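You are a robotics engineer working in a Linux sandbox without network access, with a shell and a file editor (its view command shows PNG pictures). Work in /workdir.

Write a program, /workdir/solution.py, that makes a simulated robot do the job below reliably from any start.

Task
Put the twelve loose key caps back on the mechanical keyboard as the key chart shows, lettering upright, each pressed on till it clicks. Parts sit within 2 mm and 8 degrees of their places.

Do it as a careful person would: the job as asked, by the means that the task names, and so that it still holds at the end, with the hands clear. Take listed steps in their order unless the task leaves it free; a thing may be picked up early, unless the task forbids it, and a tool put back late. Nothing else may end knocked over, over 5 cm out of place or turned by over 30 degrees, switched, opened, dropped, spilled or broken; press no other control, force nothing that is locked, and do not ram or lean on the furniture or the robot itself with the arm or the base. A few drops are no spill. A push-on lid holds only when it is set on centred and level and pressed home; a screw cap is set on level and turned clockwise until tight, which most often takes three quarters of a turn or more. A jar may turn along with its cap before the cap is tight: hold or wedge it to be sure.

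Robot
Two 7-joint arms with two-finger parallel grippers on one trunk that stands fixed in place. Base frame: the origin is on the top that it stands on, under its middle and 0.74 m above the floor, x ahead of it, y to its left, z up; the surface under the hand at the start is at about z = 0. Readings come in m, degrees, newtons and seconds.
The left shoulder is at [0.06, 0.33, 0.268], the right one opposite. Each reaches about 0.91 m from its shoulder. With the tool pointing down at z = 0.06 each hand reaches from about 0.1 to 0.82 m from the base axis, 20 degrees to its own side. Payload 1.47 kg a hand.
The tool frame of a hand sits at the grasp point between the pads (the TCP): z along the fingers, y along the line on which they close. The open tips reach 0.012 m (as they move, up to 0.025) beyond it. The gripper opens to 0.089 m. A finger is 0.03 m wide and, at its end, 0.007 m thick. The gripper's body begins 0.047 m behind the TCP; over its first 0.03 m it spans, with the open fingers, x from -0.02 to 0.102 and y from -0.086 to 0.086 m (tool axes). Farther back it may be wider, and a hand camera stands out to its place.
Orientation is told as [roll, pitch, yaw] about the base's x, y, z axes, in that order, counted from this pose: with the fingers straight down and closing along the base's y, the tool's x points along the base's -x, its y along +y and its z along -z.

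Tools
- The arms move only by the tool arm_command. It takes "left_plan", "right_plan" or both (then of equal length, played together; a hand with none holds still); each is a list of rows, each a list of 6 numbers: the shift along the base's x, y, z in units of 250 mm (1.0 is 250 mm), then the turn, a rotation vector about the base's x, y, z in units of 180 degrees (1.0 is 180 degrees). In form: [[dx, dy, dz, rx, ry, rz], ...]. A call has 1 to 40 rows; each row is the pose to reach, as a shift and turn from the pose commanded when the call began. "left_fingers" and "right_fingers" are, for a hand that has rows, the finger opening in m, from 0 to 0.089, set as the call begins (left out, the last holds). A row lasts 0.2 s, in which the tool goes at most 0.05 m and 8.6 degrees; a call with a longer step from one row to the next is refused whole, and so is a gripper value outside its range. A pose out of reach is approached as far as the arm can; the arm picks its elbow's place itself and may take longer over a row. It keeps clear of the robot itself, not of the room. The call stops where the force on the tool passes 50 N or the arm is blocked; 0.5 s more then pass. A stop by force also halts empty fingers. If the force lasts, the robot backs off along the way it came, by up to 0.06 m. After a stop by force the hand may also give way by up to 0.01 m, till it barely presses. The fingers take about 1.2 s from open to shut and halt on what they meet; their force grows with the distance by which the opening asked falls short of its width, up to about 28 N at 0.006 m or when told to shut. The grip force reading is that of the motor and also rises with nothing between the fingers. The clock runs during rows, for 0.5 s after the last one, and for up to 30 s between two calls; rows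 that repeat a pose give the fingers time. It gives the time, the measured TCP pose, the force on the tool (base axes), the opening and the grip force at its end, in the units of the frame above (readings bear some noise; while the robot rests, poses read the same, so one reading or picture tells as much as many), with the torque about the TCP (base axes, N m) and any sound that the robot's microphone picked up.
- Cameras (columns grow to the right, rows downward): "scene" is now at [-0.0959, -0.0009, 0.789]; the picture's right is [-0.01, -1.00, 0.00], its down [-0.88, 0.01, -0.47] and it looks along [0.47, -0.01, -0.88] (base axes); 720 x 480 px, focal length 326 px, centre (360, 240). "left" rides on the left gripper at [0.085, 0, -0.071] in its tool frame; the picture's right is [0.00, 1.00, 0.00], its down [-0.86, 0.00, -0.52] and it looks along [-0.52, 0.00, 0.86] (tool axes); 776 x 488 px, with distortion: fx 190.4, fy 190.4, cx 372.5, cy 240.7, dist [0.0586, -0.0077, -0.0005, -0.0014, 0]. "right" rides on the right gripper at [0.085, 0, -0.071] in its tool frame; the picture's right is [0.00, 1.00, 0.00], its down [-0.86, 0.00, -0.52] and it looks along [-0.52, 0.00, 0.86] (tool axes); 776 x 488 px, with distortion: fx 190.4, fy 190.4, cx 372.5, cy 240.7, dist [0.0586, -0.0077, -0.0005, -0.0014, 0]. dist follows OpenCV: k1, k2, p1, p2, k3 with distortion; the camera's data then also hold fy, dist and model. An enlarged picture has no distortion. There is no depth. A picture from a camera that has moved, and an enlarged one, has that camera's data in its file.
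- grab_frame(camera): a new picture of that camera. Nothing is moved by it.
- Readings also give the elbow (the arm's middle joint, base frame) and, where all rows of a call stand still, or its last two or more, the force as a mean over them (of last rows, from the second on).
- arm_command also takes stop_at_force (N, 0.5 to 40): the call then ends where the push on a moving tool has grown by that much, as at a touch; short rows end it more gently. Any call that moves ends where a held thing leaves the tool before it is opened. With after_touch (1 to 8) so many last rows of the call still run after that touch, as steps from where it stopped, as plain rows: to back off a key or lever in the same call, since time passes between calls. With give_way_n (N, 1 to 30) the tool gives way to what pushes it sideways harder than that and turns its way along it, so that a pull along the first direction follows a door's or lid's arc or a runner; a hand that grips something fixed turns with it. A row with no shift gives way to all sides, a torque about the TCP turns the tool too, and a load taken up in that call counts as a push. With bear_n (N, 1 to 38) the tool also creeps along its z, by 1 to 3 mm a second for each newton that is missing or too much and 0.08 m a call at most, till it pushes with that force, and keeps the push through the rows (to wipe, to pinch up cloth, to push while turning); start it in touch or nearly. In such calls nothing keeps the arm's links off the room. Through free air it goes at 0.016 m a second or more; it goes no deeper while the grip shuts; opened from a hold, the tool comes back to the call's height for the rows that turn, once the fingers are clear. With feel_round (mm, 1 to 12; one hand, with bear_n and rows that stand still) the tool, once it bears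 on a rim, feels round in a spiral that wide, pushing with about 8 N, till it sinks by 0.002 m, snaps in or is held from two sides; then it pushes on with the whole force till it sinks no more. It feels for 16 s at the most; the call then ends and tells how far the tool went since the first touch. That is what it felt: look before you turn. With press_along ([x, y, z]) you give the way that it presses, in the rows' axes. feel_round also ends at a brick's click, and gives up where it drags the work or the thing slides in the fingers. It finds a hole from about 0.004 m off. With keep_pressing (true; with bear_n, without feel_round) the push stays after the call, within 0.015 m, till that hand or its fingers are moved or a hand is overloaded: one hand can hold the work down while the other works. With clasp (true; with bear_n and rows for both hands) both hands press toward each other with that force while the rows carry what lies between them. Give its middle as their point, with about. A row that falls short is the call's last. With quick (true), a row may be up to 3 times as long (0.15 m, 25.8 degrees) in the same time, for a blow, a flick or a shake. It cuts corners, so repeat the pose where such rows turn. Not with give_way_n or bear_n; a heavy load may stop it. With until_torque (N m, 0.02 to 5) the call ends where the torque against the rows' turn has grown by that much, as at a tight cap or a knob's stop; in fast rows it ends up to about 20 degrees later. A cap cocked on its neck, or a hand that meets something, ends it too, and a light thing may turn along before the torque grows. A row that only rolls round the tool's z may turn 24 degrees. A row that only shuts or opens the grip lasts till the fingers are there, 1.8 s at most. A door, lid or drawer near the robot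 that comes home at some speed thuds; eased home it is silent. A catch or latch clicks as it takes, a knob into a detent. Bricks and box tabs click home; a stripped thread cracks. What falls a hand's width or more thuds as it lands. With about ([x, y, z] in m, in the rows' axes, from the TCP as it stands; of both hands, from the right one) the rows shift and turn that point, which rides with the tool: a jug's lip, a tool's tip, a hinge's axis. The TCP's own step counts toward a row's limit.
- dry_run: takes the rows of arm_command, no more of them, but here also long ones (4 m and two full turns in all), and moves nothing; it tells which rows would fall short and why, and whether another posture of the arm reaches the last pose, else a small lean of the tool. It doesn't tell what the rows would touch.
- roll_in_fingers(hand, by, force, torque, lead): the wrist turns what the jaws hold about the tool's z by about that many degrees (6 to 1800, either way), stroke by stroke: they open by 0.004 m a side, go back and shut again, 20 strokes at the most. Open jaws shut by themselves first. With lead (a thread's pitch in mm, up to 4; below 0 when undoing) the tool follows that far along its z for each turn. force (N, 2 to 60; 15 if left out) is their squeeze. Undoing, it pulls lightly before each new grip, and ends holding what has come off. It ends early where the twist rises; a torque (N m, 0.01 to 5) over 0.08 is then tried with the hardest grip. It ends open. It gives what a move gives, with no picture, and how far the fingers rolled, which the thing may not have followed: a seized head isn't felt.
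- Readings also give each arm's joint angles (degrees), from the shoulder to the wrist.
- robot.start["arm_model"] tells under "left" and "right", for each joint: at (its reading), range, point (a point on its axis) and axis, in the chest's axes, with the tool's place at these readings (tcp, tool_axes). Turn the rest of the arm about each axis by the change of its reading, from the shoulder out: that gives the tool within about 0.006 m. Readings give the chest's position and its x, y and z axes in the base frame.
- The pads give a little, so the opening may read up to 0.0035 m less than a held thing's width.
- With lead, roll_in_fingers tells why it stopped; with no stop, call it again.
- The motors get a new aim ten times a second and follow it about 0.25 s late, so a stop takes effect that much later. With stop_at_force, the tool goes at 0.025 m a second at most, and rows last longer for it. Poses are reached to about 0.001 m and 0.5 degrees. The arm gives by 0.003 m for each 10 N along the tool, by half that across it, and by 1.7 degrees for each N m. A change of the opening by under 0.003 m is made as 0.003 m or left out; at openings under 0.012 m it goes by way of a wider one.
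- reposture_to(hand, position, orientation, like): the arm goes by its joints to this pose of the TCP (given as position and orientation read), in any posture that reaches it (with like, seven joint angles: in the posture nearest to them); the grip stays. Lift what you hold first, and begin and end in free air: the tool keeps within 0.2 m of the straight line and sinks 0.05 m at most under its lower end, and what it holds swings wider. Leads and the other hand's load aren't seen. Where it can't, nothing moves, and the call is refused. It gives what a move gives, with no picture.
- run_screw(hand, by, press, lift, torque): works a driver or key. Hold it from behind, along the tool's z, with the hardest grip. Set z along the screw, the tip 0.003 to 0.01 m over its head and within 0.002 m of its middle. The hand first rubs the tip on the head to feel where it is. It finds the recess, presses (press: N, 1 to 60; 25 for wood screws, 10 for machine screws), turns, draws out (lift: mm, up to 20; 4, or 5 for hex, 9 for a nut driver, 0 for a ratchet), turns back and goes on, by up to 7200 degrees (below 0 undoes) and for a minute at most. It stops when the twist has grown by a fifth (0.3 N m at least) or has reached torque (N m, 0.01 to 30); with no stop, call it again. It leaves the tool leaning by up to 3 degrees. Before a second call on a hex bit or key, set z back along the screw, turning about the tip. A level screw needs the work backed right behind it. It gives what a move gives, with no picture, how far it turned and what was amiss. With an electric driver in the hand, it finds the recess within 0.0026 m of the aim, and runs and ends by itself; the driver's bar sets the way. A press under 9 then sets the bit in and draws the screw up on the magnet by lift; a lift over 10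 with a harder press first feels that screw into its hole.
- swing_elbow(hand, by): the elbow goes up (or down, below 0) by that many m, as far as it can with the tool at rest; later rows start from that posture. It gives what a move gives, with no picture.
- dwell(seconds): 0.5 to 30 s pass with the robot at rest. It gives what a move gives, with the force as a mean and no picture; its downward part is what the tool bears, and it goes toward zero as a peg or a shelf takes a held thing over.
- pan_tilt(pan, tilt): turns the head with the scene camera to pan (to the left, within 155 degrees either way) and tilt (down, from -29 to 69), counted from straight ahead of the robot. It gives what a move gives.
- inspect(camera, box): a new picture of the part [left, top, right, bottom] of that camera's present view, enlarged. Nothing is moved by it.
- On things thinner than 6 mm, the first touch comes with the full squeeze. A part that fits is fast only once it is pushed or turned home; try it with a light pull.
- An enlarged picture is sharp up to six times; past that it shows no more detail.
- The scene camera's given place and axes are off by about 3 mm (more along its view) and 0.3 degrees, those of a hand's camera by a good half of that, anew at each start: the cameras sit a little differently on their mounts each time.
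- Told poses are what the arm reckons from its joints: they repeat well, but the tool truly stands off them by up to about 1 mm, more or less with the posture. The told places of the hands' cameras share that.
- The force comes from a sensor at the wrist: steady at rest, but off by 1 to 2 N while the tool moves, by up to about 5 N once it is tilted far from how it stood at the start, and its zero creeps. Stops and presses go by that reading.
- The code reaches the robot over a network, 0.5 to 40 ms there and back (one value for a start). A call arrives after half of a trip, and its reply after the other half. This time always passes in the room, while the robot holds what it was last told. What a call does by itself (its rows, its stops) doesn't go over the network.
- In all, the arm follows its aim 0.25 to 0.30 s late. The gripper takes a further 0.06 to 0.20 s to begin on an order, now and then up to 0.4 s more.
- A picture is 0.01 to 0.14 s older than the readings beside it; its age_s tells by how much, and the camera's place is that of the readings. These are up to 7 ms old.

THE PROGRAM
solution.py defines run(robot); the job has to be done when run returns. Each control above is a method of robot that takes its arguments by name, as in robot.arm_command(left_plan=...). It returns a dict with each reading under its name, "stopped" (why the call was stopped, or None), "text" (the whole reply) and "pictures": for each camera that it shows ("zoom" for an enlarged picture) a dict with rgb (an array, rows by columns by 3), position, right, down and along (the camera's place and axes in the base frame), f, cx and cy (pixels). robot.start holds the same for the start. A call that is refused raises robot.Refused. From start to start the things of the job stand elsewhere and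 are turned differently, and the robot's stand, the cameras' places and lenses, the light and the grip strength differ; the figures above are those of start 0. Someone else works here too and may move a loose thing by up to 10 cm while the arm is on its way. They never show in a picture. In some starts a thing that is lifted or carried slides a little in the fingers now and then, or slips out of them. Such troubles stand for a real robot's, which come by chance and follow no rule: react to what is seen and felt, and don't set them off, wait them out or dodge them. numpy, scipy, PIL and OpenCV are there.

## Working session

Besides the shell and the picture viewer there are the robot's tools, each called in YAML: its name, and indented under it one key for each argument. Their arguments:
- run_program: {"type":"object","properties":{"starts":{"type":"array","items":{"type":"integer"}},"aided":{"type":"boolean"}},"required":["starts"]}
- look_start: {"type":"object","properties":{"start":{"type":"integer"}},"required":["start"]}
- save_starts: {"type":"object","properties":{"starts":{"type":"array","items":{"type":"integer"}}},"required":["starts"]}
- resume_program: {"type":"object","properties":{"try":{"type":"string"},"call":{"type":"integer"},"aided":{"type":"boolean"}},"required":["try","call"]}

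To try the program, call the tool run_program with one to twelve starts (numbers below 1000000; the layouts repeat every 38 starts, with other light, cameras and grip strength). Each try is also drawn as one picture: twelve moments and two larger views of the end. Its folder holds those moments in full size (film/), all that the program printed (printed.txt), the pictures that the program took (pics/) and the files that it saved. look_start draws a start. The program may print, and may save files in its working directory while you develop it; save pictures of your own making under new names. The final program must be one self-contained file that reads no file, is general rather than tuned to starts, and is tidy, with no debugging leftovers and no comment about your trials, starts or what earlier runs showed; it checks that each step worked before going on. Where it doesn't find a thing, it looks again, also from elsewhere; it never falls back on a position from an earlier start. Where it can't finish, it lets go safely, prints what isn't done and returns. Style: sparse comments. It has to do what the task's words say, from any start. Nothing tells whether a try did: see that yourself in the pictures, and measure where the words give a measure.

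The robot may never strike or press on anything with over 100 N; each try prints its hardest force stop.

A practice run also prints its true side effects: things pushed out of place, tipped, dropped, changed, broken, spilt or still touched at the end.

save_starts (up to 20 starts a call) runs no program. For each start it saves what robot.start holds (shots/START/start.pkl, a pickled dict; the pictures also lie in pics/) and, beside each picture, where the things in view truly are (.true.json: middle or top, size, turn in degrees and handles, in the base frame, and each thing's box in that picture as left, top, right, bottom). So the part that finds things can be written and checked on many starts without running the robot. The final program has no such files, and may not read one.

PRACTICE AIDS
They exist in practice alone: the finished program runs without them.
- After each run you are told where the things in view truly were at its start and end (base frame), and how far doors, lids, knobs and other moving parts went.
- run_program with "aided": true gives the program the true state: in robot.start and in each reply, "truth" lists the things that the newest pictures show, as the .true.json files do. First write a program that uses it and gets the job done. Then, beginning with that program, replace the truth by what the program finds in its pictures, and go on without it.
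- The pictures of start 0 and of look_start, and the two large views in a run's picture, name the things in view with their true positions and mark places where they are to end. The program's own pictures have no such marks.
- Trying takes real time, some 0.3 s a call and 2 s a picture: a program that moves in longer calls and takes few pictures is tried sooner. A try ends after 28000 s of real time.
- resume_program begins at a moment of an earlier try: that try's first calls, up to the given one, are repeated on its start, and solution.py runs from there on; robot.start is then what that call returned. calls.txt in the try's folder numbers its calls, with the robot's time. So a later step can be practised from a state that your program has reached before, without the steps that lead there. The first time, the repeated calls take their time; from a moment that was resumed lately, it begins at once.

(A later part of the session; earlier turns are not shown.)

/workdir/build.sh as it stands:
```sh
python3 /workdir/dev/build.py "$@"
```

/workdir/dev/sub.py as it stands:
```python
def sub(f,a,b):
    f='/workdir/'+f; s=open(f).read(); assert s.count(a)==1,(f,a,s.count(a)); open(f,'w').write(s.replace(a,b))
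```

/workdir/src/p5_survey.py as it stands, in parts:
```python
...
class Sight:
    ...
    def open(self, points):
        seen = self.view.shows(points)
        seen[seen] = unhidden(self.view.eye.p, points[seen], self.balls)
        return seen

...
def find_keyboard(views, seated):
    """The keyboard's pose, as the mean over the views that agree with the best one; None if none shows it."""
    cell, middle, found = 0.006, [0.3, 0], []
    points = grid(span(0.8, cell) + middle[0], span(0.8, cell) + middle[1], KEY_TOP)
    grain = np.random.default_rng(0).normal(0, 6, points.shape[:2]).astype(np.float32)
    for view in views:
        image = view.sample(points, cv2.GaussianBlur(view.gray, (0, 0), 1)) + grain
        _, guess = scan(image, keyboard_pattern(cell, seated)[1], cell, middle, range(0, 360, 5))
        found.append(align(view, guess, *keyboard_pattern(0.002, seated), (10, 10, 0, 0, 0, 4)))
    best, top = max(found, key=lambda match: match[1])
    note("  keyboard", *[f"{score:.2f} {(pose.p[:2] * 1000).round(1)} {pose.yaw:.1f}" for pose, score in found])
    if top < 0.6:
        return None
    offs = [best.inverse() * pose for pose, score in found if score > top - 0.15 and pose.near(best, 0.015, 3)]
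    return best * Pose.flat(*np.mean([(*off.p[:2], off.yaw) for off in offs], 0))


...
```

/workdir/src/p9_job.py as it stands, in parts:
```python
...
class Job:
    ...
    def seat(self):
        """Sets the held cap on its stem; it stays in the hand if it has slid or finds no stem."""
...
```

run_program:
  starts: [56,57,58,61,62,66,69,74]

```text
start 56: the program ran to its end; ended at 612 s after 541 calls; force stops 0; side effects: none; picture: runs/041_start56/film.png
truly, at the start (base frame, m): key cap middle [0.257, 0.351, 0.006], turned -8.0 degrees; key cap middle [0.342, 0.285, 0.006], turned 105.0 degrees; key cap middle [0.071, -0.195, 0.006], turned 164.0 degrees; key cap middle [0.248, -0.284, 0.006], turned 97.0 degrees; key cap middle [0.114, 0.0, 0.006], turned 78.0 degrees; key cap middle [0.366, 0.347, 0.006], turned 28.0 degrees; key cap middle [0.327, -0.184, 0.006], turned 69.0 degrees; key cap middle [0.06, 0.184, 0.006], turned -6.0 degrees; key cap middle [0.107, 0.234, 0.006], turned -175.0 degrees; key cap middle [0.363, 0.134, 0.006], turned -23.0 degrees; key cap middle [0.378, -0.195, 0.006], turned -61.0 degrees; key cap middle [0.36, 0.032, 0.006], turned 95.0 degrees; key chart middle [0.494, 0.094, 0.089], turned -85.0 degrees; mechanical keyboard middle [0.23, 0.05, 0.018], turned -90.0 degrees
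truly, at the end (base frame, m): key cap middle [0.284, 0.177, 0.03], turned -90.0 degrees; key cap middle [0.284, 0.158, 0.03], turned -90.0 degrees; key cap middle [0.284, 0.139, 0.03], turned -89.0 degrees; key cap middle [0.284, 0.12, 0.03], turned -90.0 degrees; key cap middle [0.284, 0.092, 0.03], turned -90.0 degrees; key cap middle [0.285, 0.073, 0.03], turned -90.0 degrees; key cap middle [0.285, 0.053, 0.03], turned -90.0 degrees; key cap middle [0.285, 0.034, 0.03], turned -90.0 degrees; key cap middle [0.285, 0.006, 0.03], turned -90.0 degrees; key cap middle [0.285, -0.013, 0.03], turned -90.0 degrees; key cap middle [0.285, -0.032, 0.03], turned -89.0 degrees; key cap middle [0.285, -0.051, 0.03], turned -90.0 degrees
All twelve caps are on.

start 57: the program ran to its end; ended at 536 s after 499 calls; force stops 0; side effects: none; picture: runs/041_start57/film.png
truly, at the start (base frame, m): key cap middle [0.231, 0.026, 0.006], turned 175.0 degrees; key cap middle [0.238, -0.024, 0.006], turned 145.0 degrees; key cap middle [0.369, -0.65, 0.006], turned -49.0 degrees; key cap middle [0.11, -0.601, 0.006], turned -111.0 degrees; key cap middle [0.142, -0.234, 0.006], turned 149.0 degrees; key cap middle [0.374, -0.007, 0.006], turned 136.0 degrees; key cap middle [0.255, -0.564, 0.006], turned -102.0 degrees; key cap middle [0.225, -0.082, 0.006], turned -111.0 degrees; key cap middle [0.167, 0.012, 0.006], turned -110.0 degrees; key cap middle [0.402, -0.387, 0.006], turned 34.0 degrees; key cap middle [0.34, -0.536, 0.006], turned 156.0 degrees; key cap middle [0.398, -0.515, 0.006], turned -6.0 degrees; key chart middle [0.529, -0.236, 0.089], turned -87.0 degrees
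truly, at the end (base frame, m): key cap middle [0.335, -0.173, 0.03], turned -90.0 degrees; key cap middle [0.335, -0.193, 0.03], turned -90.0 degrees; key cap middle [0.335, -0.212, 0.03], turned -90.0 degrees; key cap middle [0.335, -0.231, 0.03], turned -90.0 degrees; key cap middle [0.335, -0.259, 0.03], turned -90.0 degrees; key cap middle [0.335, -0.278, 0.03], turned -90.0 degrees; key cap middle [0.335, -0.297, 0.03], turned -90.0 degrees; key cap middle [0.335, -0.316, 0.03], turned -90.0 degrees; key cap middle [0.335, -0.345, 0.03], turned -90.0 degrees; key cap middle [0.335, -0.364, 0.03], turned -90.0 degrees; key cap middle [0.335, -0.383, 0.03], turned -90.0 degrees; key cap middle [0.335, -0.402, 0.03], turned -90.0 degrees
All twelve caps are on.

start 58: the program ran to its end; ended at 567 s after 538 calls; force stops 0; side effects: none; picture: runs/041_start58/film.png
truly, at the start (base frame, m): key cap middle [0.427, -0.057, 0.006], turned 16.0 degrees; key cap middle [0.169, -0.178, 0.006], turned -131.0 degrees; key cap middle [0.157, -0.634, 0.006], turned -42.0 degrees; key cap middle [0.305, -0.688, 0.006], turned 119.0 degrees; key cap middle [0.157, -0.432, 0.006], turned 53.0 degrees; key cap middle [0.408, 0.022, 0.006], turned 63.0 degrees; key cap middle [0.251, -0.526, 0.006], turned -132.0 degrees; key cap middle [0.078, -0.136, 0.006], turned -22.0 degrees; key cap middle [0.224, 0.027, 0.006], turned -77.0 degrees; key cap middle [0.339, -0.058, 0.006], turned 117.0 degrees; key cap middle [0.194, -0.533, 0.006], turned 146.0 degrees; key cap middle [0.422, -0.544, 0.006], turned 103.0 degrees; key chart middle [0.549, -0.362, 0.089], turned -96.0 degrees; mechanical keyboard middle [0.28, -0.3, 0.018], turned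 -90.0 degrees
truly, at the end (base frame, m): key cap middle [0.335, -0.174, 0.03], turned -90.0 degrees; key cap middle [0.335, -0.193, 0.03], turned -90.0 degrees; key cap middle [0.335, -0.212, 0.03], turned -90.0 degrees; key cap middle [0.335, -0.231, 0.03], turned -90.0 degrees; key cap middle [0.335, -0.259, 0.03], turned -90.0 degrees; key cap middle [0.335, -0.278, 0.03], turned -90.0 degrees; key cap middle [0.335, -0.298, 0.03], turned -90.0 degrees; key cap middle [0.335, -0.317, 0.03], turned -90.0 degrees; key cap middle [0.335, -0.345, 0.03], turned -90.0 degrees; key cap middle [0.335, -0.364, 0.03], turned -90.0 degrees; key cap middle [0.335, -0.383, 0.03], turned -90.0 degrees; key cap middle [0.335, -0.402, 0.03], turned -90.0 degrees
All twelve caps are on.

start 61: the program ran to its end; ended at 566 s after 534 calls; force stops 0; side effects: none; picture: runs/041_start61/film.png
truly, at the start (base frame, m): key cap middle [0.15, 0.261, 0.006], turned -145.0 degrees; key cap middle [0.36, 0.115, 0.006], turned -87.0 degrees; key cap middle [0.268, -0.262, 0.006], turned -9.0 degrees; key cap middle [0.189, -0.373, 0.006], turned -76.0 degrees; key cap middle [-0.013, -0.138, 0.006], turned 23.0 degrees; key cap middle [0.361, 0.223, 0.006], turned -82.0 degrees; key cap middle [0.31, -0.344, 0.006], turned -49.0 degrees; key cap middle [0.112, -0.014, 0.006], turned 104.0 degrees; key cap middle [0.125, 0.208, 0.006], turned 179.0 degrees; key cap middle [0.353, 0.02, 0.006], turned 40.0 degrees; key cap middle [0.366, -0.215, 0.006], turned 99.0 degrees; key chart middle [0.473, -0.038, 0.089], turned -88.0 degrees; mechanical keyboard middle [0.23, -0.05, 0.018], turned -90.0 degrees
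truly, at the end (base frame, m): key cap middle [0.285, 0.077, 0.03], turned -90.0 degrees; key cap middle [0.285, 0.058, 0.03], turned -90.0 degrees; key cap middle [0.285, 0.039, 0.03], turned -90.0 degrees; key cap middle [0.285, 0.02, 0.03], turned -90.0 degrees; key cap middle [0.285, -0.009, 0.03], turned -90.0 degrees; key cap middle [0.285, -0.028, 0.03], turned -90.0 degrees; key cap middle [0.285, -0.047, 0.03], turned -90.0 degrees; key cap middle [0.285, -0.066, 0.03], turned -90.0 degrees; key cap middle [0.285, -0.095, 0.03], turned -90.0 degrees; key cap middle [0.285, -0.114, 0.03], turned -90.0 degrees; key cap middle [0.285, -0.133, 0.03], turned -90.0 degrees; key cap middle [0.285, -0.152, 0.03], turned -90.0 degrees
All twelve caps are on.

start 62: the program ran to its end; ended at 636 s after 596 calls; force stops 0; side effects: none; picture: runs/041_start62/film.png
truly, at the start (base frame, m): key cap middle [0.211, 0.283, 0.006], turned -28.0 degrees; key cap middle [0.185, 0.166, 0.006], turned -85.0 degrees; key cap middle [0.24, -0.269, 0.006], turned 35.0 degrees; key cap middle [0.059, -0.218, 0.006], turned -33.0 degrees; key cap middle [0.12, -0.192, 0.006], turned 15.0 degrees; key cap middle [0.337, 0.329, 0.006], turned -114.0 degrees; key cap middle [0.331, -0.275, 0.006], turned -179.0 degrees; key cap middle [0.101, -0.086, 0.006], turned -17.0 degrees; key cap middle [0.156, 0.251, 0.006], turned -165.0 degrees; key cap middle [0.333, 0.11, 0.006], turned 4.0 degrees; key cap middle [0.273, -0.358, 0.006], turned 160.0 degrees; key cap middle [0.334, -0.132, 0.006], turned 124.0 degrees; key chart middle [0.492, -0.04, 0.089], turned -81.0 degrees; mechanical keyboard middle [0.23, -0.05, 0.018], turned -90.0 degrees
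truly, at the end (base frame, m): key cap middle [0.285, 0.076, 0.03], turned -90.0 degrees; key cap middle [0.285, 0.057, 0.03], turned -90.0 degrees; key cap middle [0.285, 0.038, 0.03], turned -90.0 degrees; key cap middle [0.285, 0.019, 0.03], turned -90.0 degrees; key cap middle [0.285, -0.009, 0.03], turned -90.0 degrees; key cap middle [0.285, -0.028, 0.03], turned -91.0 degrees; key cap middle [0.285, -0.047, 0.03], turned -90.0 degrees; key cap middle [0.285, -0.066, 0.03], turned -90.0 degrees; key cap middle [0.285, -0.095, 0.03], turned -90.0 degrees; key cap middle [0.285, -0.114, 0.03], turned -90.0 degrees; key cap middle [0.285, -0.133, 0.03], turned -90.0 degrees; key cap middle [0.285, -0.152, 0.03], turned -90.0 degrees
TROUBLE no cap is between the fingers
All twelve caps are on.

start 66: the program ran to its end; ended at 628 s after 555 calls; force stops 0; side effects: none; picture: runs/041_start66/film.png
truly, at the start (base frame, m): key cap middle [0.303, 0.29, 0.006], turned -27.0 degrees; key cap middle [0.251, 0.185, 0.006], turned 52.0 degrees; key cap middle [0.222, -0.312, 0.006], turned 147.0 degrees; key cap middle [0.265, -0.36, 0.006], turned 165.0 degrees; key cap middle [0.091, -0.158, 0.006], turned -76.0 degrees; key cap middle [0.309, 0.205, 0.006], turned -69.0 degrees; key cap middle [0.173, -0.292, 0.006], turned -84.0 degrees; key cap middle [0.019, 0.205, 0.006], turned -70.0 degrees; key cap middle [0.35, -0.049, 0.006], turned 4.0 degrees; key cap middle [0.339, -0.343, 0.006], turned -41.0 degrees; key cap middle [0.351, -0.218, 0.006], turned 149.0 degrees; key chart middle [0.498, 0.024, 0.089], turned -90.0 degrees; mechanical keyboard middle [0.23, -0.05, 0.018], turned -90.0 degrees
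truly, at the end (base frame, m): key cap middle [0.285, 0.076, 0.03], turned -90.0 degrees; key cap middle [0.285, 0.057, 0.03], turned -90.0 degrees; key cap middle [0.285, 0.038, 0.03], turned -90.0 degrees; key cap middle [0.285, 0.019, 0.03], turned -90.0 degrees; key cap middle [0.285, -0.009, 0.03], turned -90.0 degrees; key cap middle [0.285, -0.028, 0.03], turned -90.0 degrees; key cap middle [0.285, -0.047, 0.03], turned -90.0 degrees; key cap middle [0.285, -0.066, 0.03], turned -90.0 degrees; key cap middle [0.285, -0.095, 0.03], turned -90.0 degrees; key cap middle [0.285, -0.114, 0.03], turned -90.0 degrees; key cap middle [0.285, -0.133, 0.03], turned -90.0 degrees; key cap middle [0.285, -0.152, 0.03], turned -90.0 degrees
All twelve caps are on.

start 69: the program ran to its end; ended at 527 s after 501 calls; force stops 0; side effects: none; picture: runs/041_start69/film.png
truly, at the start (base frame, m): key cap middle [0.235, -0.029, 0.006], turned 11.0 degrees; key cap middle [0.279, -0.033, 0.006], turned 4.0 degrees; key cap middle [0.136, -0.66, 0.006], turned 27.0 degrees; key cap middle [0.291, -0.665, 0.006], turned 82.0 degrees; key cap middle [0.103, -0.469, 0.006], turned 81.0 degrees; key cap middle [0.385, -0.022, 0.006], turned -149.0 degrees; key cap middle [0.179, -0.561, 0.006], turned -104.0 degrees; key cap middle [0.136, -0.175, 0.006], turned 107.0 degrees; key cap middle [0.113, -0.056, 0.006], turned 32.0 degrees; key cap middle [0.388, -0.171, 0.006], turned -6.0 degrees; key cap middle [0.335, -0.562, 0.006], turned 120.0 degrees; key cap middle [0.28, -0.569, 0.006], turned 18.0 degrees; key chart middle [0.556, -0.257, 0.089], turned -81.0 degrees; mechanical keyboard middle [0.28, -0.3, 0.018], turned -90.0 degrees
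truly, at the end (base frame, m): key cap middle [0.335, -0.174, 0.03], turned -90.0 degrees; key cap middle [0.335, -0.193, 0.03], turned -90.0 degrees; key cap middle [0.335, -0.212, 0.03], turned -90.0 degrees; key cap middle [0.335, -0.231, 0.03], turned -90.0 degrees; key cap middle [0.335, -0.26, 0.03], turned -90.0 degrees; key cap middle [0.335, -0.279, 0.03], turned -90.0 degrees; key cap middle [0.335, -0.298, 0.03], turned -90.0 degrees; key cap middle [0.335, -0.317, 0.03], turned -90.0 degrees; key cap middle [0.335, -0.346, 0.03], turned -90.0 degrees; key cap middle [0.335, -0.365, 0.03], turned -90.0 degrees; key cap middle [0.335, -0.384, 0.03], turned -90.0 degrees; key cap middle [0.335, -0.403, 0.03], turned -90.0 degrees
All twelve caps are on.

start 74: the program ran to its end; ended at 645 s after 593 calls; force stops 0; side effects: none; picture: runs/041_start74/film.png
truly, at the start (base frame, m): key cap middle [0.105, 0.234, 0.006], turned -43.0 degrees; key cap middle [0.263, 0.16, 0.006], turned -114.0 degrees; key cap middle [0.196, -0.436, 0.006], turned -67.0 degrees; key cap middle [0.296, -0.448, 0.006], turned 111.0 degrees; key cap middle [0.086, -0.207, 0.006], turned -67.0 degrees; key cap middle [0.244, 0.2, 0.006], turned -160.0 degrees; key cap middle [0.236, -0.385, 0.006], turned -7.0 degrees; key cap middle [0.083, -0.119, 0.006], turned 64.0 degrees; key cap middle [0.095, 0.18, 0.006], turned 68.0 degrees; key cap middle [0.27, 0.069, 0.006], turned -148.0 degrees; key cap middle [0.353, -0.489, 0.006], turned -31.0 degrees; key cap middle [0.376, -0.312, 0.006], turned -138.0 degrees; key chart middle [0.468, -0.044, 0.089], turned -99.0 degrees; mechanical keyboard middle [0.23, -0.15, 0.018], turned -90.0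 degrees
truly, at the end (base frame, m): key cap middle [0.285, -0.024, 0.03], turned -90.0 degrees; key cap middle [0.285, -0.043, 0.03], turned -90.0 degrees; key cap middle [0.285, -0.062, 0.03], turned -90.0 degrees; key cap middle [0.285, -0.081, 0.03], turned -91.0 degrees; key cap middle [0.284, -0.11, 0.03], turned -90.0 degrees; key cap middle [0.284, -0.129, 0.03], turned -90.0 degrees; key cap middle [0.284, -0.148, 0.03], turned -90.0 degrees; key cap middle [0.284, -0.167, 0.03], turned -90.0 degrees; key cap middle [0.284, -0.195, 0.03], turned -90.0 degrees; key cap middle [0.284, -0.215, 0.03], turned -90.0 degrees; key cap middle [0.284, -0.234, 0.03], turned -90.0 degrees; key cap middle [0.284, -0.253, 0.03], turned -90.0 degrees
All twelve caps are on.
```

```bash
cd /workdir; cat > dev/pf.py <<'EOF'
import glob,re,collections,sys
rows=collections.defaultdict(list)
for f in sorted(glob.glob(f'/workdir/runs/{sys.argv[1]}*/notes.txt')):
    L=open(f).read().split('\n')
    for i,l in enumerate(L):
        m=re.match(r'  seat (\d+) nb (\[.*?\]) rubbed (\d).*True',l)
        if m:
            j=i+1; F=[]
            while L[j].startswith('     '):
                v=re.findall(r'\[(.*?)\]',L[j]); F.append((L[j].split()[0],float(v[0].split()[2]),float(v[1].split()[2]))); j+=1
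            n=int(m[1]); rows[(n if n==12 else 0,m[2],m[3])].append((round(max(x[2] for x in F)),F[-1][0][0]))
for k in sorted(rows): print(k,' '.join(f'{a}{"" if b=="T" else "!"}' for a,b in sorted(rows[k])))
EOF
python3 dev/pf.py 041; grep -B8 -A9 "TROUBLE" runs/041_start62/notes.txt | cut -c1-170; grep -c "seat.*False" runs/041*/notes.txt | tr '\n' ' '
```

```text
(0, '[-1]', '0') 3 3 4 4 4 5 5 5 5 6 6 6 6 6 7 7 7 8 8 8 8 8 9 9 9 9 9 10 11 13
(0, '[1]', '0') 3 3 3 3 4 4 4 4 4 4 4 4 4 5 5 5 5 6 6 6 6 6 6 6 6 6 6 7 7 7 7 8 9 9 9 9 10 11 13 13 13
(0, '[1]', '1') 19
(0, '[]', '0') 0 4 4 5 5 5 6 6 6 6 6 6 7 8 8 11
(12, '[1]', '0') 3 5 7 9 9 10 10 16
F8 0 [ 0.1053 -0.0776  0.    ] -17 180 0 0 0.005 0.03 False right [ 55. -28.  29. 170.  23.  37.  80.] 43
  travel right 1 1 off 2.1 t 126.0
  examine 8 0.990 0.085 [-4.1 -8.1  0. ] -0.7
@ 140 t 126.0
F8 0 [ 0.1012 -0.0857  0.    ] -17 180 0 0 0.005 0.03 False right [ 56. -31.  29. 172.  24.  38.  80.] 56
  travel right 1 1 off 2.0 t 127.1
  examine 8 0.990 0.087 [-0.1  0.1  0. ] -0.0
  gripped 0.0 22.8 [ 0.  -0.1 -0.1] False
TROUBLE no cap is between the fingers
@ 146 t 131.9 back off
@ 148 t 136.2
  travel right 1 2 off 0.5 t 139.7
  keyboard 0.75 [233.6 -40.8] -89.8 0.80 [227.4 -48.7] -90.0 0.79 [229.7 -49.8] -90.1
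survey [ 0.2302 -0.0464  0.    ] -89.9914 True [(0, 0.28), (0, 0.31), (0, 0.31), (0, 0.32), (0, 0.37), (0, 0.39), (1, 0.97), (3, 0.97), (4, 0.99), (5, 0.96), (6, 0.99), (
@ 162 t 139.7
F6 0 [0.3389 0.3404 0.    ] -113 0 0 0 0.005 0.03 False left [ -3. -19.   0. 166.   0.  33.  64.] 9
  travel left 1 1 off 0.8 t 146.0
  outline 0 0.5 [ -3.3 -11.3   0. ] -113
runs/041_start56/notes.txt:0 runs/041_start57/notes.txt:1 runs/041_start58/notes.txt:1 runs/041_start61/notes.txt:0 runs/041_start62/notes.txt:0 runs/041_start66/notes.txt:1 runs/041_start69/notes.txt:0 runs/041_start74/notes.txt:0 
```

```bash
cd /workdir && grep "^F8" runs/041_start62/notes.txt | cut -c1-60; cat > /tmp/e.py <<'EOF'
exec(open('dev/sub.py').read())
sub('src/p5_survey.py','as the mean over the views','as the median over the views')
sub('src/p5_survey.py','np.mean([(*off.p[:2]','np.median([(*off.p[:2]')
EOF
python3 /tmp/e.py; sh build.sh
```

```text
F8 0 [ 0.1053 -0.0776  0.    ] -17 180 0 0 0.005 0.03 False 
F8 0 [ 0.1012 -0.0857  0.    ] -17 180 0 0 0.005 0.03 False 
F8 0 [ 0.1136 -0.0065  0.    ] -25 180 -24 0 0 0.034 False l
F8 0 [ 0.1095 -0.0148 -0.    ] -25 180 -24 0 0 0.034 False l
F8 0 [ 0.38 -0.19  0.  ] -150 180 0 0 0.005 0.03 False left 
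2014 lines
```

run_program:
  starts: [43,46,50,63,65,68,70,72,73]

```text
start 43: the program ran to its end; ended at 1046 s after 862 calls; force stops 0; side effects: none; picture: runs/042_start43/film.png
truly, at the start (base frame, m): key cap middle [0.235, 0.353, 0.006], turned -172.0 degrees; key cap middle [0.168, 0.29, 0.006], turned 165.0 degrees; key cap middle [0.263, -0.256, 0.006], turned -90.0 degrees; key cap middle [0.02, -0.227, 0.006], turned 100.0 degrees; key cap middle [0.031, -0.087, 0.006], turned -98.0 degrees; key cap middle [0.403, 0.301, 0.006], turned 43.0 degrees; key cap middle [0.322, -0.04, 0.006], turned -109.0 degrees; key cap middle [-0.009, 0.245, 0.006], turned 7.0 degrees; key cap middle [0.04, 0.255, 0.006], turned 96.0 degrees; key cap middle [0.329, 0.157, 0.006], turned 169.0 degrees; key cap middle [0.143, -0.282, 0.006], turned -145.0 degrees; key cap middle [0.28, -0.115, 0.006], turned -141.0 degrees; key chart middle [0.44, 0.043, 0.089], turned -88.0 degrees; mechanical keyboard middle [0.18, 0.05, 0.018], turned -90.0 degrees
truly, at the end (base frame, m): key cap middle [0.235, 0.177, 0.03], turned -90.0 degrees; key cap middle [0.235, 0.158, 0.03], turned -90.0 degrees; key cap middle [0.235, 0.139, 0.03], turned -90.0 degrees; key cap middle [0.235, 0.12, 0.03], turned -90.0 degrees; key cap middle [0.235, 0.091, 0.03], turned -90.0 degrees; key cap middle [0.235, 0.072, 0.03], turned -90.0 degrees; key cap middle [0.235, 0.053, 0.03], turned -90.0 degrees; key cap middle [0.235, 0.034, 0.03], turned -90.0 degrees; key cap middle [0.235, 0.005, 0.03], turned -90.0 degrees; key cap middle [0.235, -0.014, 0.03], turned -90.0 degrees; key cap middle [0.235, -0.033, 0.03], turned -90.0 degrees; key cap middle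 [0.235, -0.052, 0.03], turned -90.0 degrees
TROUBLE a cap slipped out of the fingers
TROUBLE a cap slipped out of the fingers
TROUBLE a cap is not where it was
TROUBLE no clear way for the left arm
TROUBLE no clear way for the left arm
TROUBLE the left arm finds no way
TROUBLE no clear way for the right arm
TROUBLE the right hand cannot go on from there
TROUBLE no clear way for the right arm
TROUBLE no clear way for the left arm
TROUBLE the right hand does not reach
TROUBLE no clear way for the left arm
TROUBLE no clear way for the left arm
All twelve caps are on.

start 46: the program ran to its end; ended at 814 s after 707 calls; force stops 0; side effects: none; picture: runs/042_start46/film.png
truly, at the start (base frame, m): key cap middle [0.184, 0.305, 0.006], turned -109.0 degrees; key cap middle [0.332, 0.27, 0.006], turned 51.0 degrees; key cap middle [0.192, -0.316, 0.006], turned -157.0 degrees; key cap middle [0.139, -0.171, 0.006], turned 129.0 degrees; key cap middle [-0.041, -0.064, 0.006], turned 140.0 degrees; key cap middle [0.287, 0.431, 0.006], turned 146.0 degrees; key cap middle [0.161, -0.215, 0.006], turned -128.0 degrees; key cap middle [0.016, 0.084, 0.006], turned -118.0 degrees; key cap middle [0.187, 0.373, 0.006], turned 71.0 degrees; key cap middle [0.342, 0.208, 0.006], turned 105.0 degrees; key cap middle [0.295, -0.194, 0.006], turned -160.0 degrees; key cap middle [0.319, -0.261, 0.006], turned 166.0 degrees; key chart middle [0.457, 0.126, 0.089], turned -91.0 degrees; mechanical keyboard middle [0.23, 0.05, 0.018], turned -90.0 degrees
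truly, at the end (base frame, m): key cap middle [0.285, 0.176, 0.03], turned -90.0 degrees; key cap middle [0.285, 0.157, 0.03], turned -90.0 degrees; key cap middle [0.285, 0.138, 0.03], turned -90.0 degrees; key cap middle [0.285, 0.119, 0.03], turned -90.0 degrees; key cap middle [0.285, 0.09, 0.03], turned -90.0 degrees; key cap middle [0.285, 0.071, 0.03], turned -90.0 degrees; key cap middle [0.285, 0.052, 0.03], turned -90.0 degrees; key cap middle [0.285, 0.033, 0.03], turned -90.0 degrees; key cap middle [0.285, 0.005, 0.03], turned -90.0 degrees; key cap middle [0.285, -0.015, 0.03], turned -90.0 degrees; key cap middle [0.285, -0.034, 0.03], turned -90.0 degrees; key cap middle [0.285, -0.053, 0.03], turned -90.0 degrees
truly, parts that move: top parts cabinet drawer slides from 0 (shut) to 365 (open) mm: 0 at the start, 0 to 0 on the way, 0 at the end
TROUBLE a cap slipped out of the fingers
All twelve caps are on.

start 50: the program ran to its end; ended at 629 s after 533 calls; force stops 0; side effects: none; picture: runs/042_start50/film.png
truly, at the start (base frame, m): key cap middle [0.355, 0.291, 0.006], turned 114.0 degrees; key cap middle [0.309, 0.185, 0.006], turned -86.0 degrees; key cap middle [0.22, -0.471, 0.006], turned 170.0 degrees; key cap middle [0.17, -0.303, 0.006], turned -2.0 degrees; key cap middle [0.105, -0.255, 0.006], turned 58.0 degrees; key cap middle [0.43, 0.188, 0.006], turned 123.0 degrees; key cap middle [0.231, -0.302, 0.006], turned -135.0 degrees; key cap middle [0.113, -0.092, 0.006], turned -161.0 degrees; key cap middle [-0.032, 0.274, 0.006], turned -86.0 degrees; key cap middle [0.288, 0.235, 0.006], turned -146.0 degrees; key cap middle [0.313, -0.364, 0.006], turned -25.0 degrees; key cap middle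 [0.281, -0.308, 0.006], turned 147.0 degrees; key chart middle [0.475, -0.125, 0.089], turned -96.0 degrees; mechanical keyboard middle [0.23, -0.05, 0.018], turned -90.0 degrees
truly, at the end (base frame, m): key cap middle [0.285, 0.077, 0.03], turned -90.0 degrees; key cap middle [0.285, 0.058, 0.03], turned -89.0 degrees; key cap middle [0.285, 0.039, 0.03], turned -90.0 degrees; key cap middle [0.285, 0.02, 0.03], turned -90.0 degrees; key cap middle [0.285, -0.009, 0.03], turned -90.0 degrees; key cap middle [0.285, -0.028, 0.03], turned -89.0 degrees; key cap middle [0.285, -0.047, 0.03], turned -90.0 degrees; key cap middle [0.285, -0.066, 0.03], turned -90.0 degrees; key cap middle [0.285, -0.095, 0.03], turned -90.0 degrees; key cap middle [0.285, -0.114, 0.03], turned -90.0 degrees; key cap middle [0.285, -0.133, 0.03], turned -90.0 degrees; key cap middle [0.285, -0.152, 0.03], turned -90.0 degrees
All twelve caps are on.

start 63: the program ran to its end; ended at 580 s after 551 calls; force stops 0; side effects: none; picture: runs/042_start63/film.png
truly, at the start (base frame, m): key cap middle [0.186, 0.372, 0.006], turned -158.0 degrees; key cap middle [0.152, 0.313, 0.006], turned -17.0 degrees; key cap middle [0.103, -0.189, 0.006], turned -33.0 degrees; key cap middle [0.256, -0.261, 0.006], turned -92.0 degrees; key cap middle [0.12, -0.093, 0.006], turned 54.0 degrees; key cap middle [0.297, 0.284, 0.006], turned 80.0 degrees; key cap middle [0.245, -0.17, 0.006], turned -30.0 degrees; key cap middle [0.12, 0.065, 0.006], turned 120.0 degrees; key cap middle [0.232, 0.28, 0.006], turned 100.0 degrees; key cap middle [0.359, 0.294, 0.006], turned 77.0 degrees; key cap middle [0.415, -0.313, 0.006], turned -42.0 degrees; key cap middle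 [0.35, 0.041, 0.006], turned -88.0 degrees; key chart middle [0.468, 0.132, 0.089], turned -88.0 degrees; mechanical keyboard middle [0.23, 0.05, 0.018], turned -90.0 degrees
truly, at the end (base frame, m): key cap middle [0.285, 0.176, 0.03], turned -90.0 degrees; key cap middle [0.285, 0.157, 0.03], turned -90.0 degrees; key cap middle [0.285, 0.138, 0.03], turned -90.0 degrees; key cap middle [0.285, 0.119, 0.03], turned -91.0 degrees; key cap middle [0.285, 0.09, 0.03], turned -90.0 degrees; key cap middle [0.285, 0.071, 0.03], turned -90.0 degrees; key cap middle [0.284, 0.052, 0.03], turned -90.0 degrees; key cap middle [0.284, 0.033, 0.03], turned -91.0 degrees; key cap middle [0.284, 0.005, 0.03], turned -90.0 degrees; key cap middle [0.284, -0.014, 0.03], turned -90.0 degrees; key cap middle [0.284, -0.034, 0.03], turned -90.0 degrees; key cap middle [0.284, -0.053, 0.03], turned -90.0 degrees
TROUBLE the right hand does not reach
All twelve caps are on.

start 65: the program ran to its end; ended at 672 s after 639 calls; force stops 0; side effects: none; picture: runs/042_start65/film.png
truly, at the start (base frame, m): key cap middle [0.222, 0.144, 0.006], turned -48.0 degrees; key cap middle [0.126, -0.083, 0.006], turned -34.0 degrees; key cap middle [0.275, -0.539, 0.006], turned -109.0 degrees; key cap middle [0.136, -0.525, 0.006], turned 41.0 degrees; key cap middle [0.092, -0.44, 0.006], turned 164.0 degrees; key cap middle [0.354, -0.035, 0.006], turned 93.0 degrees; key cap middle [0.267, -0.474, 0.006], turned -97.0 degrees; key cap middle [0.062, -0.242, 0.006], turned -117.0 degrees; key cap middle [0.355, -0.246, 0.006], turned 24.0 degrees; key cap middle [0.472, -0.539, 0.006], turned -55.0 degrees; key cap middle [0.333, -0.325, 0.006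], turned -63.0 degrees; key chart middle [0.486, -0.159, 0.089], turned -93.0 degrees; mechanical keyboard middle [0.23, -0.25, 0.018], turned -90.0 degrees
truly, at the end (base frame, m): key cap middle [0.285, -0.124, 0.03], turned -90.0 degrees; key cap middle [0.285, -0.143, 0.03], turned -90.0 degrees; key cap middle [0.285, -0.162, 0.03], turned -90.0 degrees; key cap middle [0.285, -0.181, 0.03], turned -91.0 degrees; key cap middle [0.285, -0.21, 0.03], turned -90.0 degrees; key cap middle [0.285, -0.229, 0.03], turned -90.0 degrees; key cap middle [0.285, -0.248, 0.03], turned -90.0 degrees; key cap middle [0.285, -0.267, 0.03], turned -90.0 degrees; key cap middle [0.285, -0.296, 0.03], turned -90.0 degrees; key cap middle [0.285, -0.315, 0.03], turned -90.0 degrees; key cap middle [0.285, -0.334, 0.03], turned -90.0 degrees; key cap middle [0.285, -0.353, 0.03], turned -90.0 degrees
All twelve caps are on.

start 68: the program ran to its end; ended at 763 s after 699 calls; force stops 0; side effects: none; picture: runs/042_start68/film.png
truly, at the start (base frame, m): key cap middle [0.345, -0.1, 0.006], turned -174.0 degrees; key cap middle [0.283, -0.155, 0.006], turned 29.0 degrees; key cap middle [0.245, -0.67, 0.006], turned -162.0 degrees; key cap middle [0.187, -0.667, 0.006], turned 112.0 degrees; key cap middle [0.153, -0.337, 0.006], turned 140.0 degrees; key cap middle [0.318, 0.021, 0.006], turned 150.0 degrees; key cap middle [0.161, -0.586, 0.006], turned -81.0 degrees; key cap middle [0.098, -0.249, 0.006], turned 74.0 degrees; key cap middle [0.162, -0.071, 0.006], turned 94.0 degrees; key cap middle [0.459, -0.112, 0.006], turned 26.0 degrees; key cap middle [0.401, -0.665, 0.006], turned 154.0 degrees; key cap middle [0.391,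 -0.604, 0.006], turned 172.0 degrees; colour ink cartridge middle [0.321, 0.299, 0.11], turned -90.0 degrees; inkjet printer middle [0.34, 0.31, 0.063], turned -90.0 degrees; black ink cartridge middle [0.321, 0.326, 0.11], turned -90.0 degrees; clogged print head middle [0.316, 0.31, 0.095], turned -90.0 degrees
truly, at the end (base frame, m): key cap middle [0.335, -0.274, 0.03], turned -90.0 degrees; key cap middle [0.335, -0.293, 0.03], turned -90.0 degrees; key cap middle [0.335, -0.312, 0.03], turned -90.0 degrees; key cap middle [0.335, -0.331, 0.03], turned -90.0 degrees; key cap middle [0.335, -0.36, 0.03], turned -90.0 degrees; key cap middle [0.335, -0.379, 0.03], turned -90.0 degrees; key cap middle [0.335, -0.398, 0.03], turned -90.0 degrees; key cap middle [0.335, -0.417, 0.03], turned -90.0 degrees; key cap middle [0.335, -0.445, 0.03], turned -90.0 degrees; key cap middle [0.335, -0.464, 0.03], turned -90.0 degrees; key cap middle [0.335, -0.483, 0.03], turned -90.0 degrees; key cap middle [0.335, -0.502, 0.03], turned -90.0 degrees
TROUBLE a cap slipped out of the fingers
TROUBLE the left hand cannot go on from there
TROUBLE the left hand cannot go on from there
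TROUBLE the left hand cannot go on from there
TROUBLE the left hand cannot go on from there
TROUBLE the left hand cannot go on from there
TROUBLE the right hand cannot go on from there
All twelve caps are on.

start 70: the program ran to its end; ended at 794 s after 710 calls; force stops 0; side effects: none; picture: runs/042_start70/film.png
truly, at the start (base frame, m): key cap middle [0.235, 0.285, 0.006], turned 137.0 degrees; key cap middle [0.302, 0.235, 0.006], turned 76.0 degrees; key cap middle [0.244, -0.336, 0.006], turned -102.0 degrees; key cap middle [0.187, -0.278, 0.006], turned -153.0 degrees; key cap middle [0.047, -0.206, 0.006], turned -171.0 degrees; key cap middle [0.376, 0.304, 0.006], turned -9.0 degrees; key cap middle [0.193, -0.238, 0.006], turned -7.0 degrees; key cap middle [0.068, 0.039, 0.006], turned -43.0 degrees; key cap middle [0.178, 0.309, 0.006], turned 81.0 degrees; key cap middle [0.253, 0.232, 0.006], turned 150.0 degrees; key cap middle [0.244, -0.225, 0.006], turned 142.0 degrees; key cap middle [0.344, 0.001, 0.006], turned 19.0 degrees; key chart middle [0.478, -0.05, 0.089], turned -82.0 degrees; mechanical keyboard middle [0.23, 0.0, 0.018], turned -90.0 degrees
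truly, at the end (base frame, m): key cap middle [0.285, 0.126, 0.03], turned -91.0 degrees; key cap middle [0.285, 0.107, 0.03], turned -90.0 degrees; key cap middle [0.285, 0.088, 0.03], turned -90.0 degrees; key cap middle [0.285, 0.069, 0.03], turned -90.0 degrees; key cap middle [0.285, 0.041, 0.03], turned -90.0 degrees; key cap middle [0.285, 0.022, 0.03], turned -90.0 degrees; key cap middle [0.285, 0.003, 0.03], turned -90.0 degrees; key cap middle [0.285, -0.017, 0.03], turned -90.0 degrees; key cap middle [0.285, -0.045, 0.03], turned -90.0 degrees; key cap middle [0.285, -0.064, 0.03], turned -90.0 degrees; key cap middle [0.285, -0.083, 0.03], turned -89.0 degrees; key cap middle [0.285, -0.102, 0.03], turned -90.0 degrees
TROUBLE a cap slipped out of the fingers
TROUBLE a cap slipped out of the fingers
All twelve caps are on.

start 72: the program ran to its end; ended at 634 s after 586 calls; force stops 2, the hardest at 143 N; side effects: none; picture: runs/042_start72/film.png
truly, at the start (base frame, m): key cap middle [0.158, 0.17, 0.006], turned 42.0 degrees; key cap middle [0.087, 0.076, 0.006], turned 1.0 degrees; key cap middle [0.187, -0.448, 0.006], turned -89.0 degrees; key cap middle [0.222, -0.486, 0.006], turned 3.0 degrees; key cap middle [0.048, -0.402, 0.006], turned -92.0 degrees; key cap middle [0.304, 0.166, 0.006], turned 64.0 degrees; key cap middle [0.269, -0.417, 0.006], turned -20.0 degrees; key cap middle [0.092, -0.071, 0.006], turned 29.0 degrees; key cap middle [0.245, 0.114, 0.006], turned 90.0 degrees; key cap middle [0.331, 0.055, 0.006], turned 145.0 degrees; key cap middle [0.313, -0.507, 0.006], turned -120.0 degrees; key cap middle [0.351, -0.23, 0.006], turned 130.0 degrees; key chart middle [0.474, -0.165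, 0.089], turned -89.0 degrees; mechanical keyboard middle [0.23, -0.15, 0.018], turned -90.0 degrees
truly, at the end (base frame, m): key cap middle [0.285, -0.026, 0.03], turned -91.0 degrees; key cap middle [0.285, -0.045, 0.03], turned -90.0 degrees; key cap middle [0.285, -0.064, 0.03], turned -91.0 degrees; key cap middle [0.284, -0.083, 0.03], turned -90.0 degrees; key cap middle [0.284, -0.112, 0.03], turned -90.0 degrees; key cap middle [0.284, -0.131, 0.03], turned -91.0 degrees; key cap middle [0.284, -0.15, 0.03], turned -91.0 degrees; key cap middle [0.284, -0.169, 0.03], turned -91.0 degrees; key cap middle [0.283, -0.198, 0.03], turned -91.0 degrees; key cap middle [0.283, -0.217, 0.03], turned -90.0 degrees; key cap middle [0.283, -0.236, 0.03], turned -90.0 degrees; key cap middle [0.283, -0.255, 0.03], turned -90.0 degrees
truly, parts that move: top parts cabinet drawer slides from 0 (shut) to 365 (open) mm: 0 at the start, 0 to 0 on the way, 0 at the end; second parts cabinet drawer slides from 0 (shut) to 365 (open) mm: 0 at the start, 0 to 0 on the way, 0 at the end
TROUBLE no cap is between the fingers
TROUBLE stopped (right hand): the force on the tool passed its limit at 143 N (the readi
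All twelve caps are on.

start 73: the program ran to its end; ended at 577 s after 522 calls; force stops 0; side effects: none; picture: runs/042_start73/film.png
truly, at the start (base frame, m): key cap middle [0.392, -0.112, 0.006], turned 32.0 degrees; key cap middle [0.125, -0.107, 0.006], turned 33.0 degrees; key cap middle [0.145, -0.718, 0.006], turned 55.0 degrees; key cap middle [0.22, -0.701, 0.006], turned 97.0 degrees; key cap middle [0.041, -0.404, 0.006], turned -14.0 degrees; key cap middle [0.388, -0.059, 0.006], turned 39.0 degrees; key cap middle [0.164, -0.471, 0.006], turned -168.0 degrees; key cap middle [0.088, -0.236, 0.006], turned -104.0 degrees; key cap middle [0.251, -0.071, 0.006], turned 147.0 degrees; key cap middle [0.382, -0.336, 0.006], turned -151.0 degrees; key cap middle [0.251, -0.591, 0.006], turned -25.0 degrees; key cap middle [0.422, -0.475, 0.006], turned 3.0 degrees; key chart middle [0.556, -0.298, 0.089], turned -84.0 degrees; mechanical keyboard middle [0.28, -0.3, 0.018], turned -90.0 degrees
truly, at the end (base frame, m): key cap middle [0.335, -0.174, 0.03], turned -90.0 degrees; key cap middle [0.335, -0.193, 0.03], turned -90.0 degrees; key cap middle [0.335, -0.212, 0.03], turned -90.0 degrees; key cap middle [0.335, -0.231, 0.03], turned -90.0 degrees; key cap middle [0.335, -0.259, 0.03], turned -90.0 degrees; key cap middle [0.335, -0.278, 0.03], turned -90.0 degrees; key cap middle [0.335, -0.297, 0.03], turned -90.0 degrees; key cap middle [0.335, -0.316, 0.03], turned -90.0 degrees; key cap middle [0.335, -0.345, 0.03], turned -90.0 degrees; key cap middle [0.335, -0.364, 0.03], turned -90.0 degrees; key cap middle [0.335, -0.383, 0.03], turned -90.0 degrees; key cap middle [0.335, -0.402, 0.03], turned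 -89.0 degrees
All twelve caps are on.
```

```bash
cd /workdir; grep -B9 -A10 "TROUBLE stopped" runs/042_start72/notes.txt | cut -c1-260; grep -B3 -A3 "passed its limit" runs/042_start72/moves.txt | cut -c1-330
```

```text
  gripped 0.0 22.1 [-0.6 -3.7  0. ] False
TROUBLE no cap is between the fingers
@ 483 t 522.8 back off
@ 485 t 527.0
  travel right 2 3 off 0.4 t 534.4
  keyboard 0.74 [ 227.  -153.8] -90.4 0.84 [ 227.5 -156. ] -90.6 0.80 [ 227.3 -151.4] -90.5
survey [ 0.2273 -0.1538  0.    ] -90.5327 True [(0, 0.0), (0, 0.0), (0, 0.0), (0, 0.28), (0, 0.37), (0, 0.38), (5, 1.0)]
@ 501 t 534.4
F5 0 [ 0.0277 -0.401   0.    ] 23 270 62 -30 0 0.034 False right [-44.  30. -53. 145.  14.  82. 159.] 106
TROUBLE stopped (right hand): the force on the tool passed its limit at 143 N (the readings are from after the stop); the commanded pose is now the measured one
@ 506 t 548.8 back off
@ 508 t 551.2
  travel right 5 5 off 0.4 t 560.5
  keyboard 0.74 [ 227.  -153.8] -90.4 0.84 [ 227.5 -155.9] -90.6 0.80 [ 227.5 -151.2] -90.5
survey [ 0.2275 -0.1538  0.    ] -90.4564 True [(0, 0.0), (0, 0.0), (0, 0.0), (0, 0.28), (0, 0.37), (0, 0.38), (5, 1.0)]
@ 521 t 560.5
F5 0 [ 0.0277 -0.401   0.    ] 23 90 -34 -30 0.003 0.034 False right [-52. -38. -60. 169. -32.  76.  22.] 174
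  travel right 2 2 off 1.6 t 569.7
  examine 5 0.973 0.071 [ 2.3 -1.5  0. ] 0.2
  gripped 0.0156 26.8 [ 0.3 -0.2 -0.1] False
480 519.4 arm r [-0.1  0.4 -0.9] at [ 0.0475 -0.4252  0.0267] [  0.3  61.9 -92.1] F [ 0.9 -1.1  0. ] w 0.0336 [-34  31 -53 151  20  77 157]  
481 520.4 arm r [-0.2  0.7  0.3] at [ 0.0474 -0.424   0.0268] [  0.3  61.9 -91.6] F [ 1.  -1.  -0.2] w 0.0336 [-33  31 -53 151  20  77 157]  
482 521.3 arm r [-0.1 -0.5  0.2] at [ 0.0475 -0.4241  0.0266] [ -0.8  62.3 -92.6] F [ 0.7 -1.1 -0.5] w 0.0336 [-33  32 -53 151  20  77 157]  
483 522.8 arm r [0. 0. 0.] at [ 0.0467 -0.4282  0.027 ] [ -1.   61.9 -93.1] F [ 1.1 -0.9 -0.4] w 0.0 [-34  32 -53 150  20  77 158]  stopped in row 1 (right hand): the force on the tool passed its limit at 105 N (the readings are from after the stop); the commanded pose is now the measured one
484 524.9 arm r [ -1.2 -35.3  18.8] at [ 0.0458 -0.4639  0.0464] [ -0.9  61.9 -93.1] F [ 1.  -1.1 -0.3] w 0.0 [-34  32 -55 144  18  83 158]  
485 527.0 arm r [0. 0. 0.] at [ 0.0458 -0.4639  0.0463] [ -0.9  61.9 -93.1] F [ 1.2 -1.1 -0.4] w 0.03 [-34  32 -55 144  18  83 158]  
486 528.4 arm l [0. 0. 0.] at [0.3213 0.3299 0.5742] [   0.    -0.1 -179.8] F [-0.1 -0.5 -0.2] w 0.0295 [  0 -20   0  75   0 125   0]  
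--
503 543.3 rep r  at [ 0.1257 -0.6081  0.5759] [ 2.2 -9.7 46.8] F [ 0.2 -0.4 -0.1] w 0.034 [-11 -16 -49  62  -5 133  71]  
504 545.5 rep r  at [-0.1762 -0.5348  0.567 ] [ 11.4   7.8 -87.6] F [-0.3 -0.5 -0.2] w 0.034 [-23 -11 -98  50  -9 141 141]  
505 547.1 rep r  at [-0.2472 -0.5907  0.3425] [   1.    18.4 -113.2] F [ 0.4 -0.1 -0.3] w 0.034 [-50   4 -88  96  -3 101 154]  
506 548.8 rep r  at [-0.2329 -0.4397  0.0914] [  -8.5   28.8 -144.7] F [ 1.7 -0.8  4.5] w 0.034 [-77  18 -76 136   4  67 164]  stopped (right hand): the force on the tool passed its limit at 143 N (the readings are from after the stop); the commanded pose is now the measured one
507 549.9 arm r [0. 0. 0.] at [-0.2329 -0.4397  0.0914] [  -8.5   28.7 -144.6] F [ 1.7 -0.8  5.1] w 0.034 [-77  18 -76 136   4  67 164]  
508 551.2 arm r [0. 0. 0.] at [-0.2323 -0.4405  0.0914] [  -8.4   28.4 -144.6] F [ 2.6 -2.6  5.6] w 0.0307 [-76  18 -76 136   4  66 164]  
510 554.4 rep r  at [-0.3052 -0.5596  0.4147] [  7.9  22.2 -93.2] F [ 0.7 -0.5 -0.1] w 0.03 [-91  25 -71  70   6 118 113]  
```

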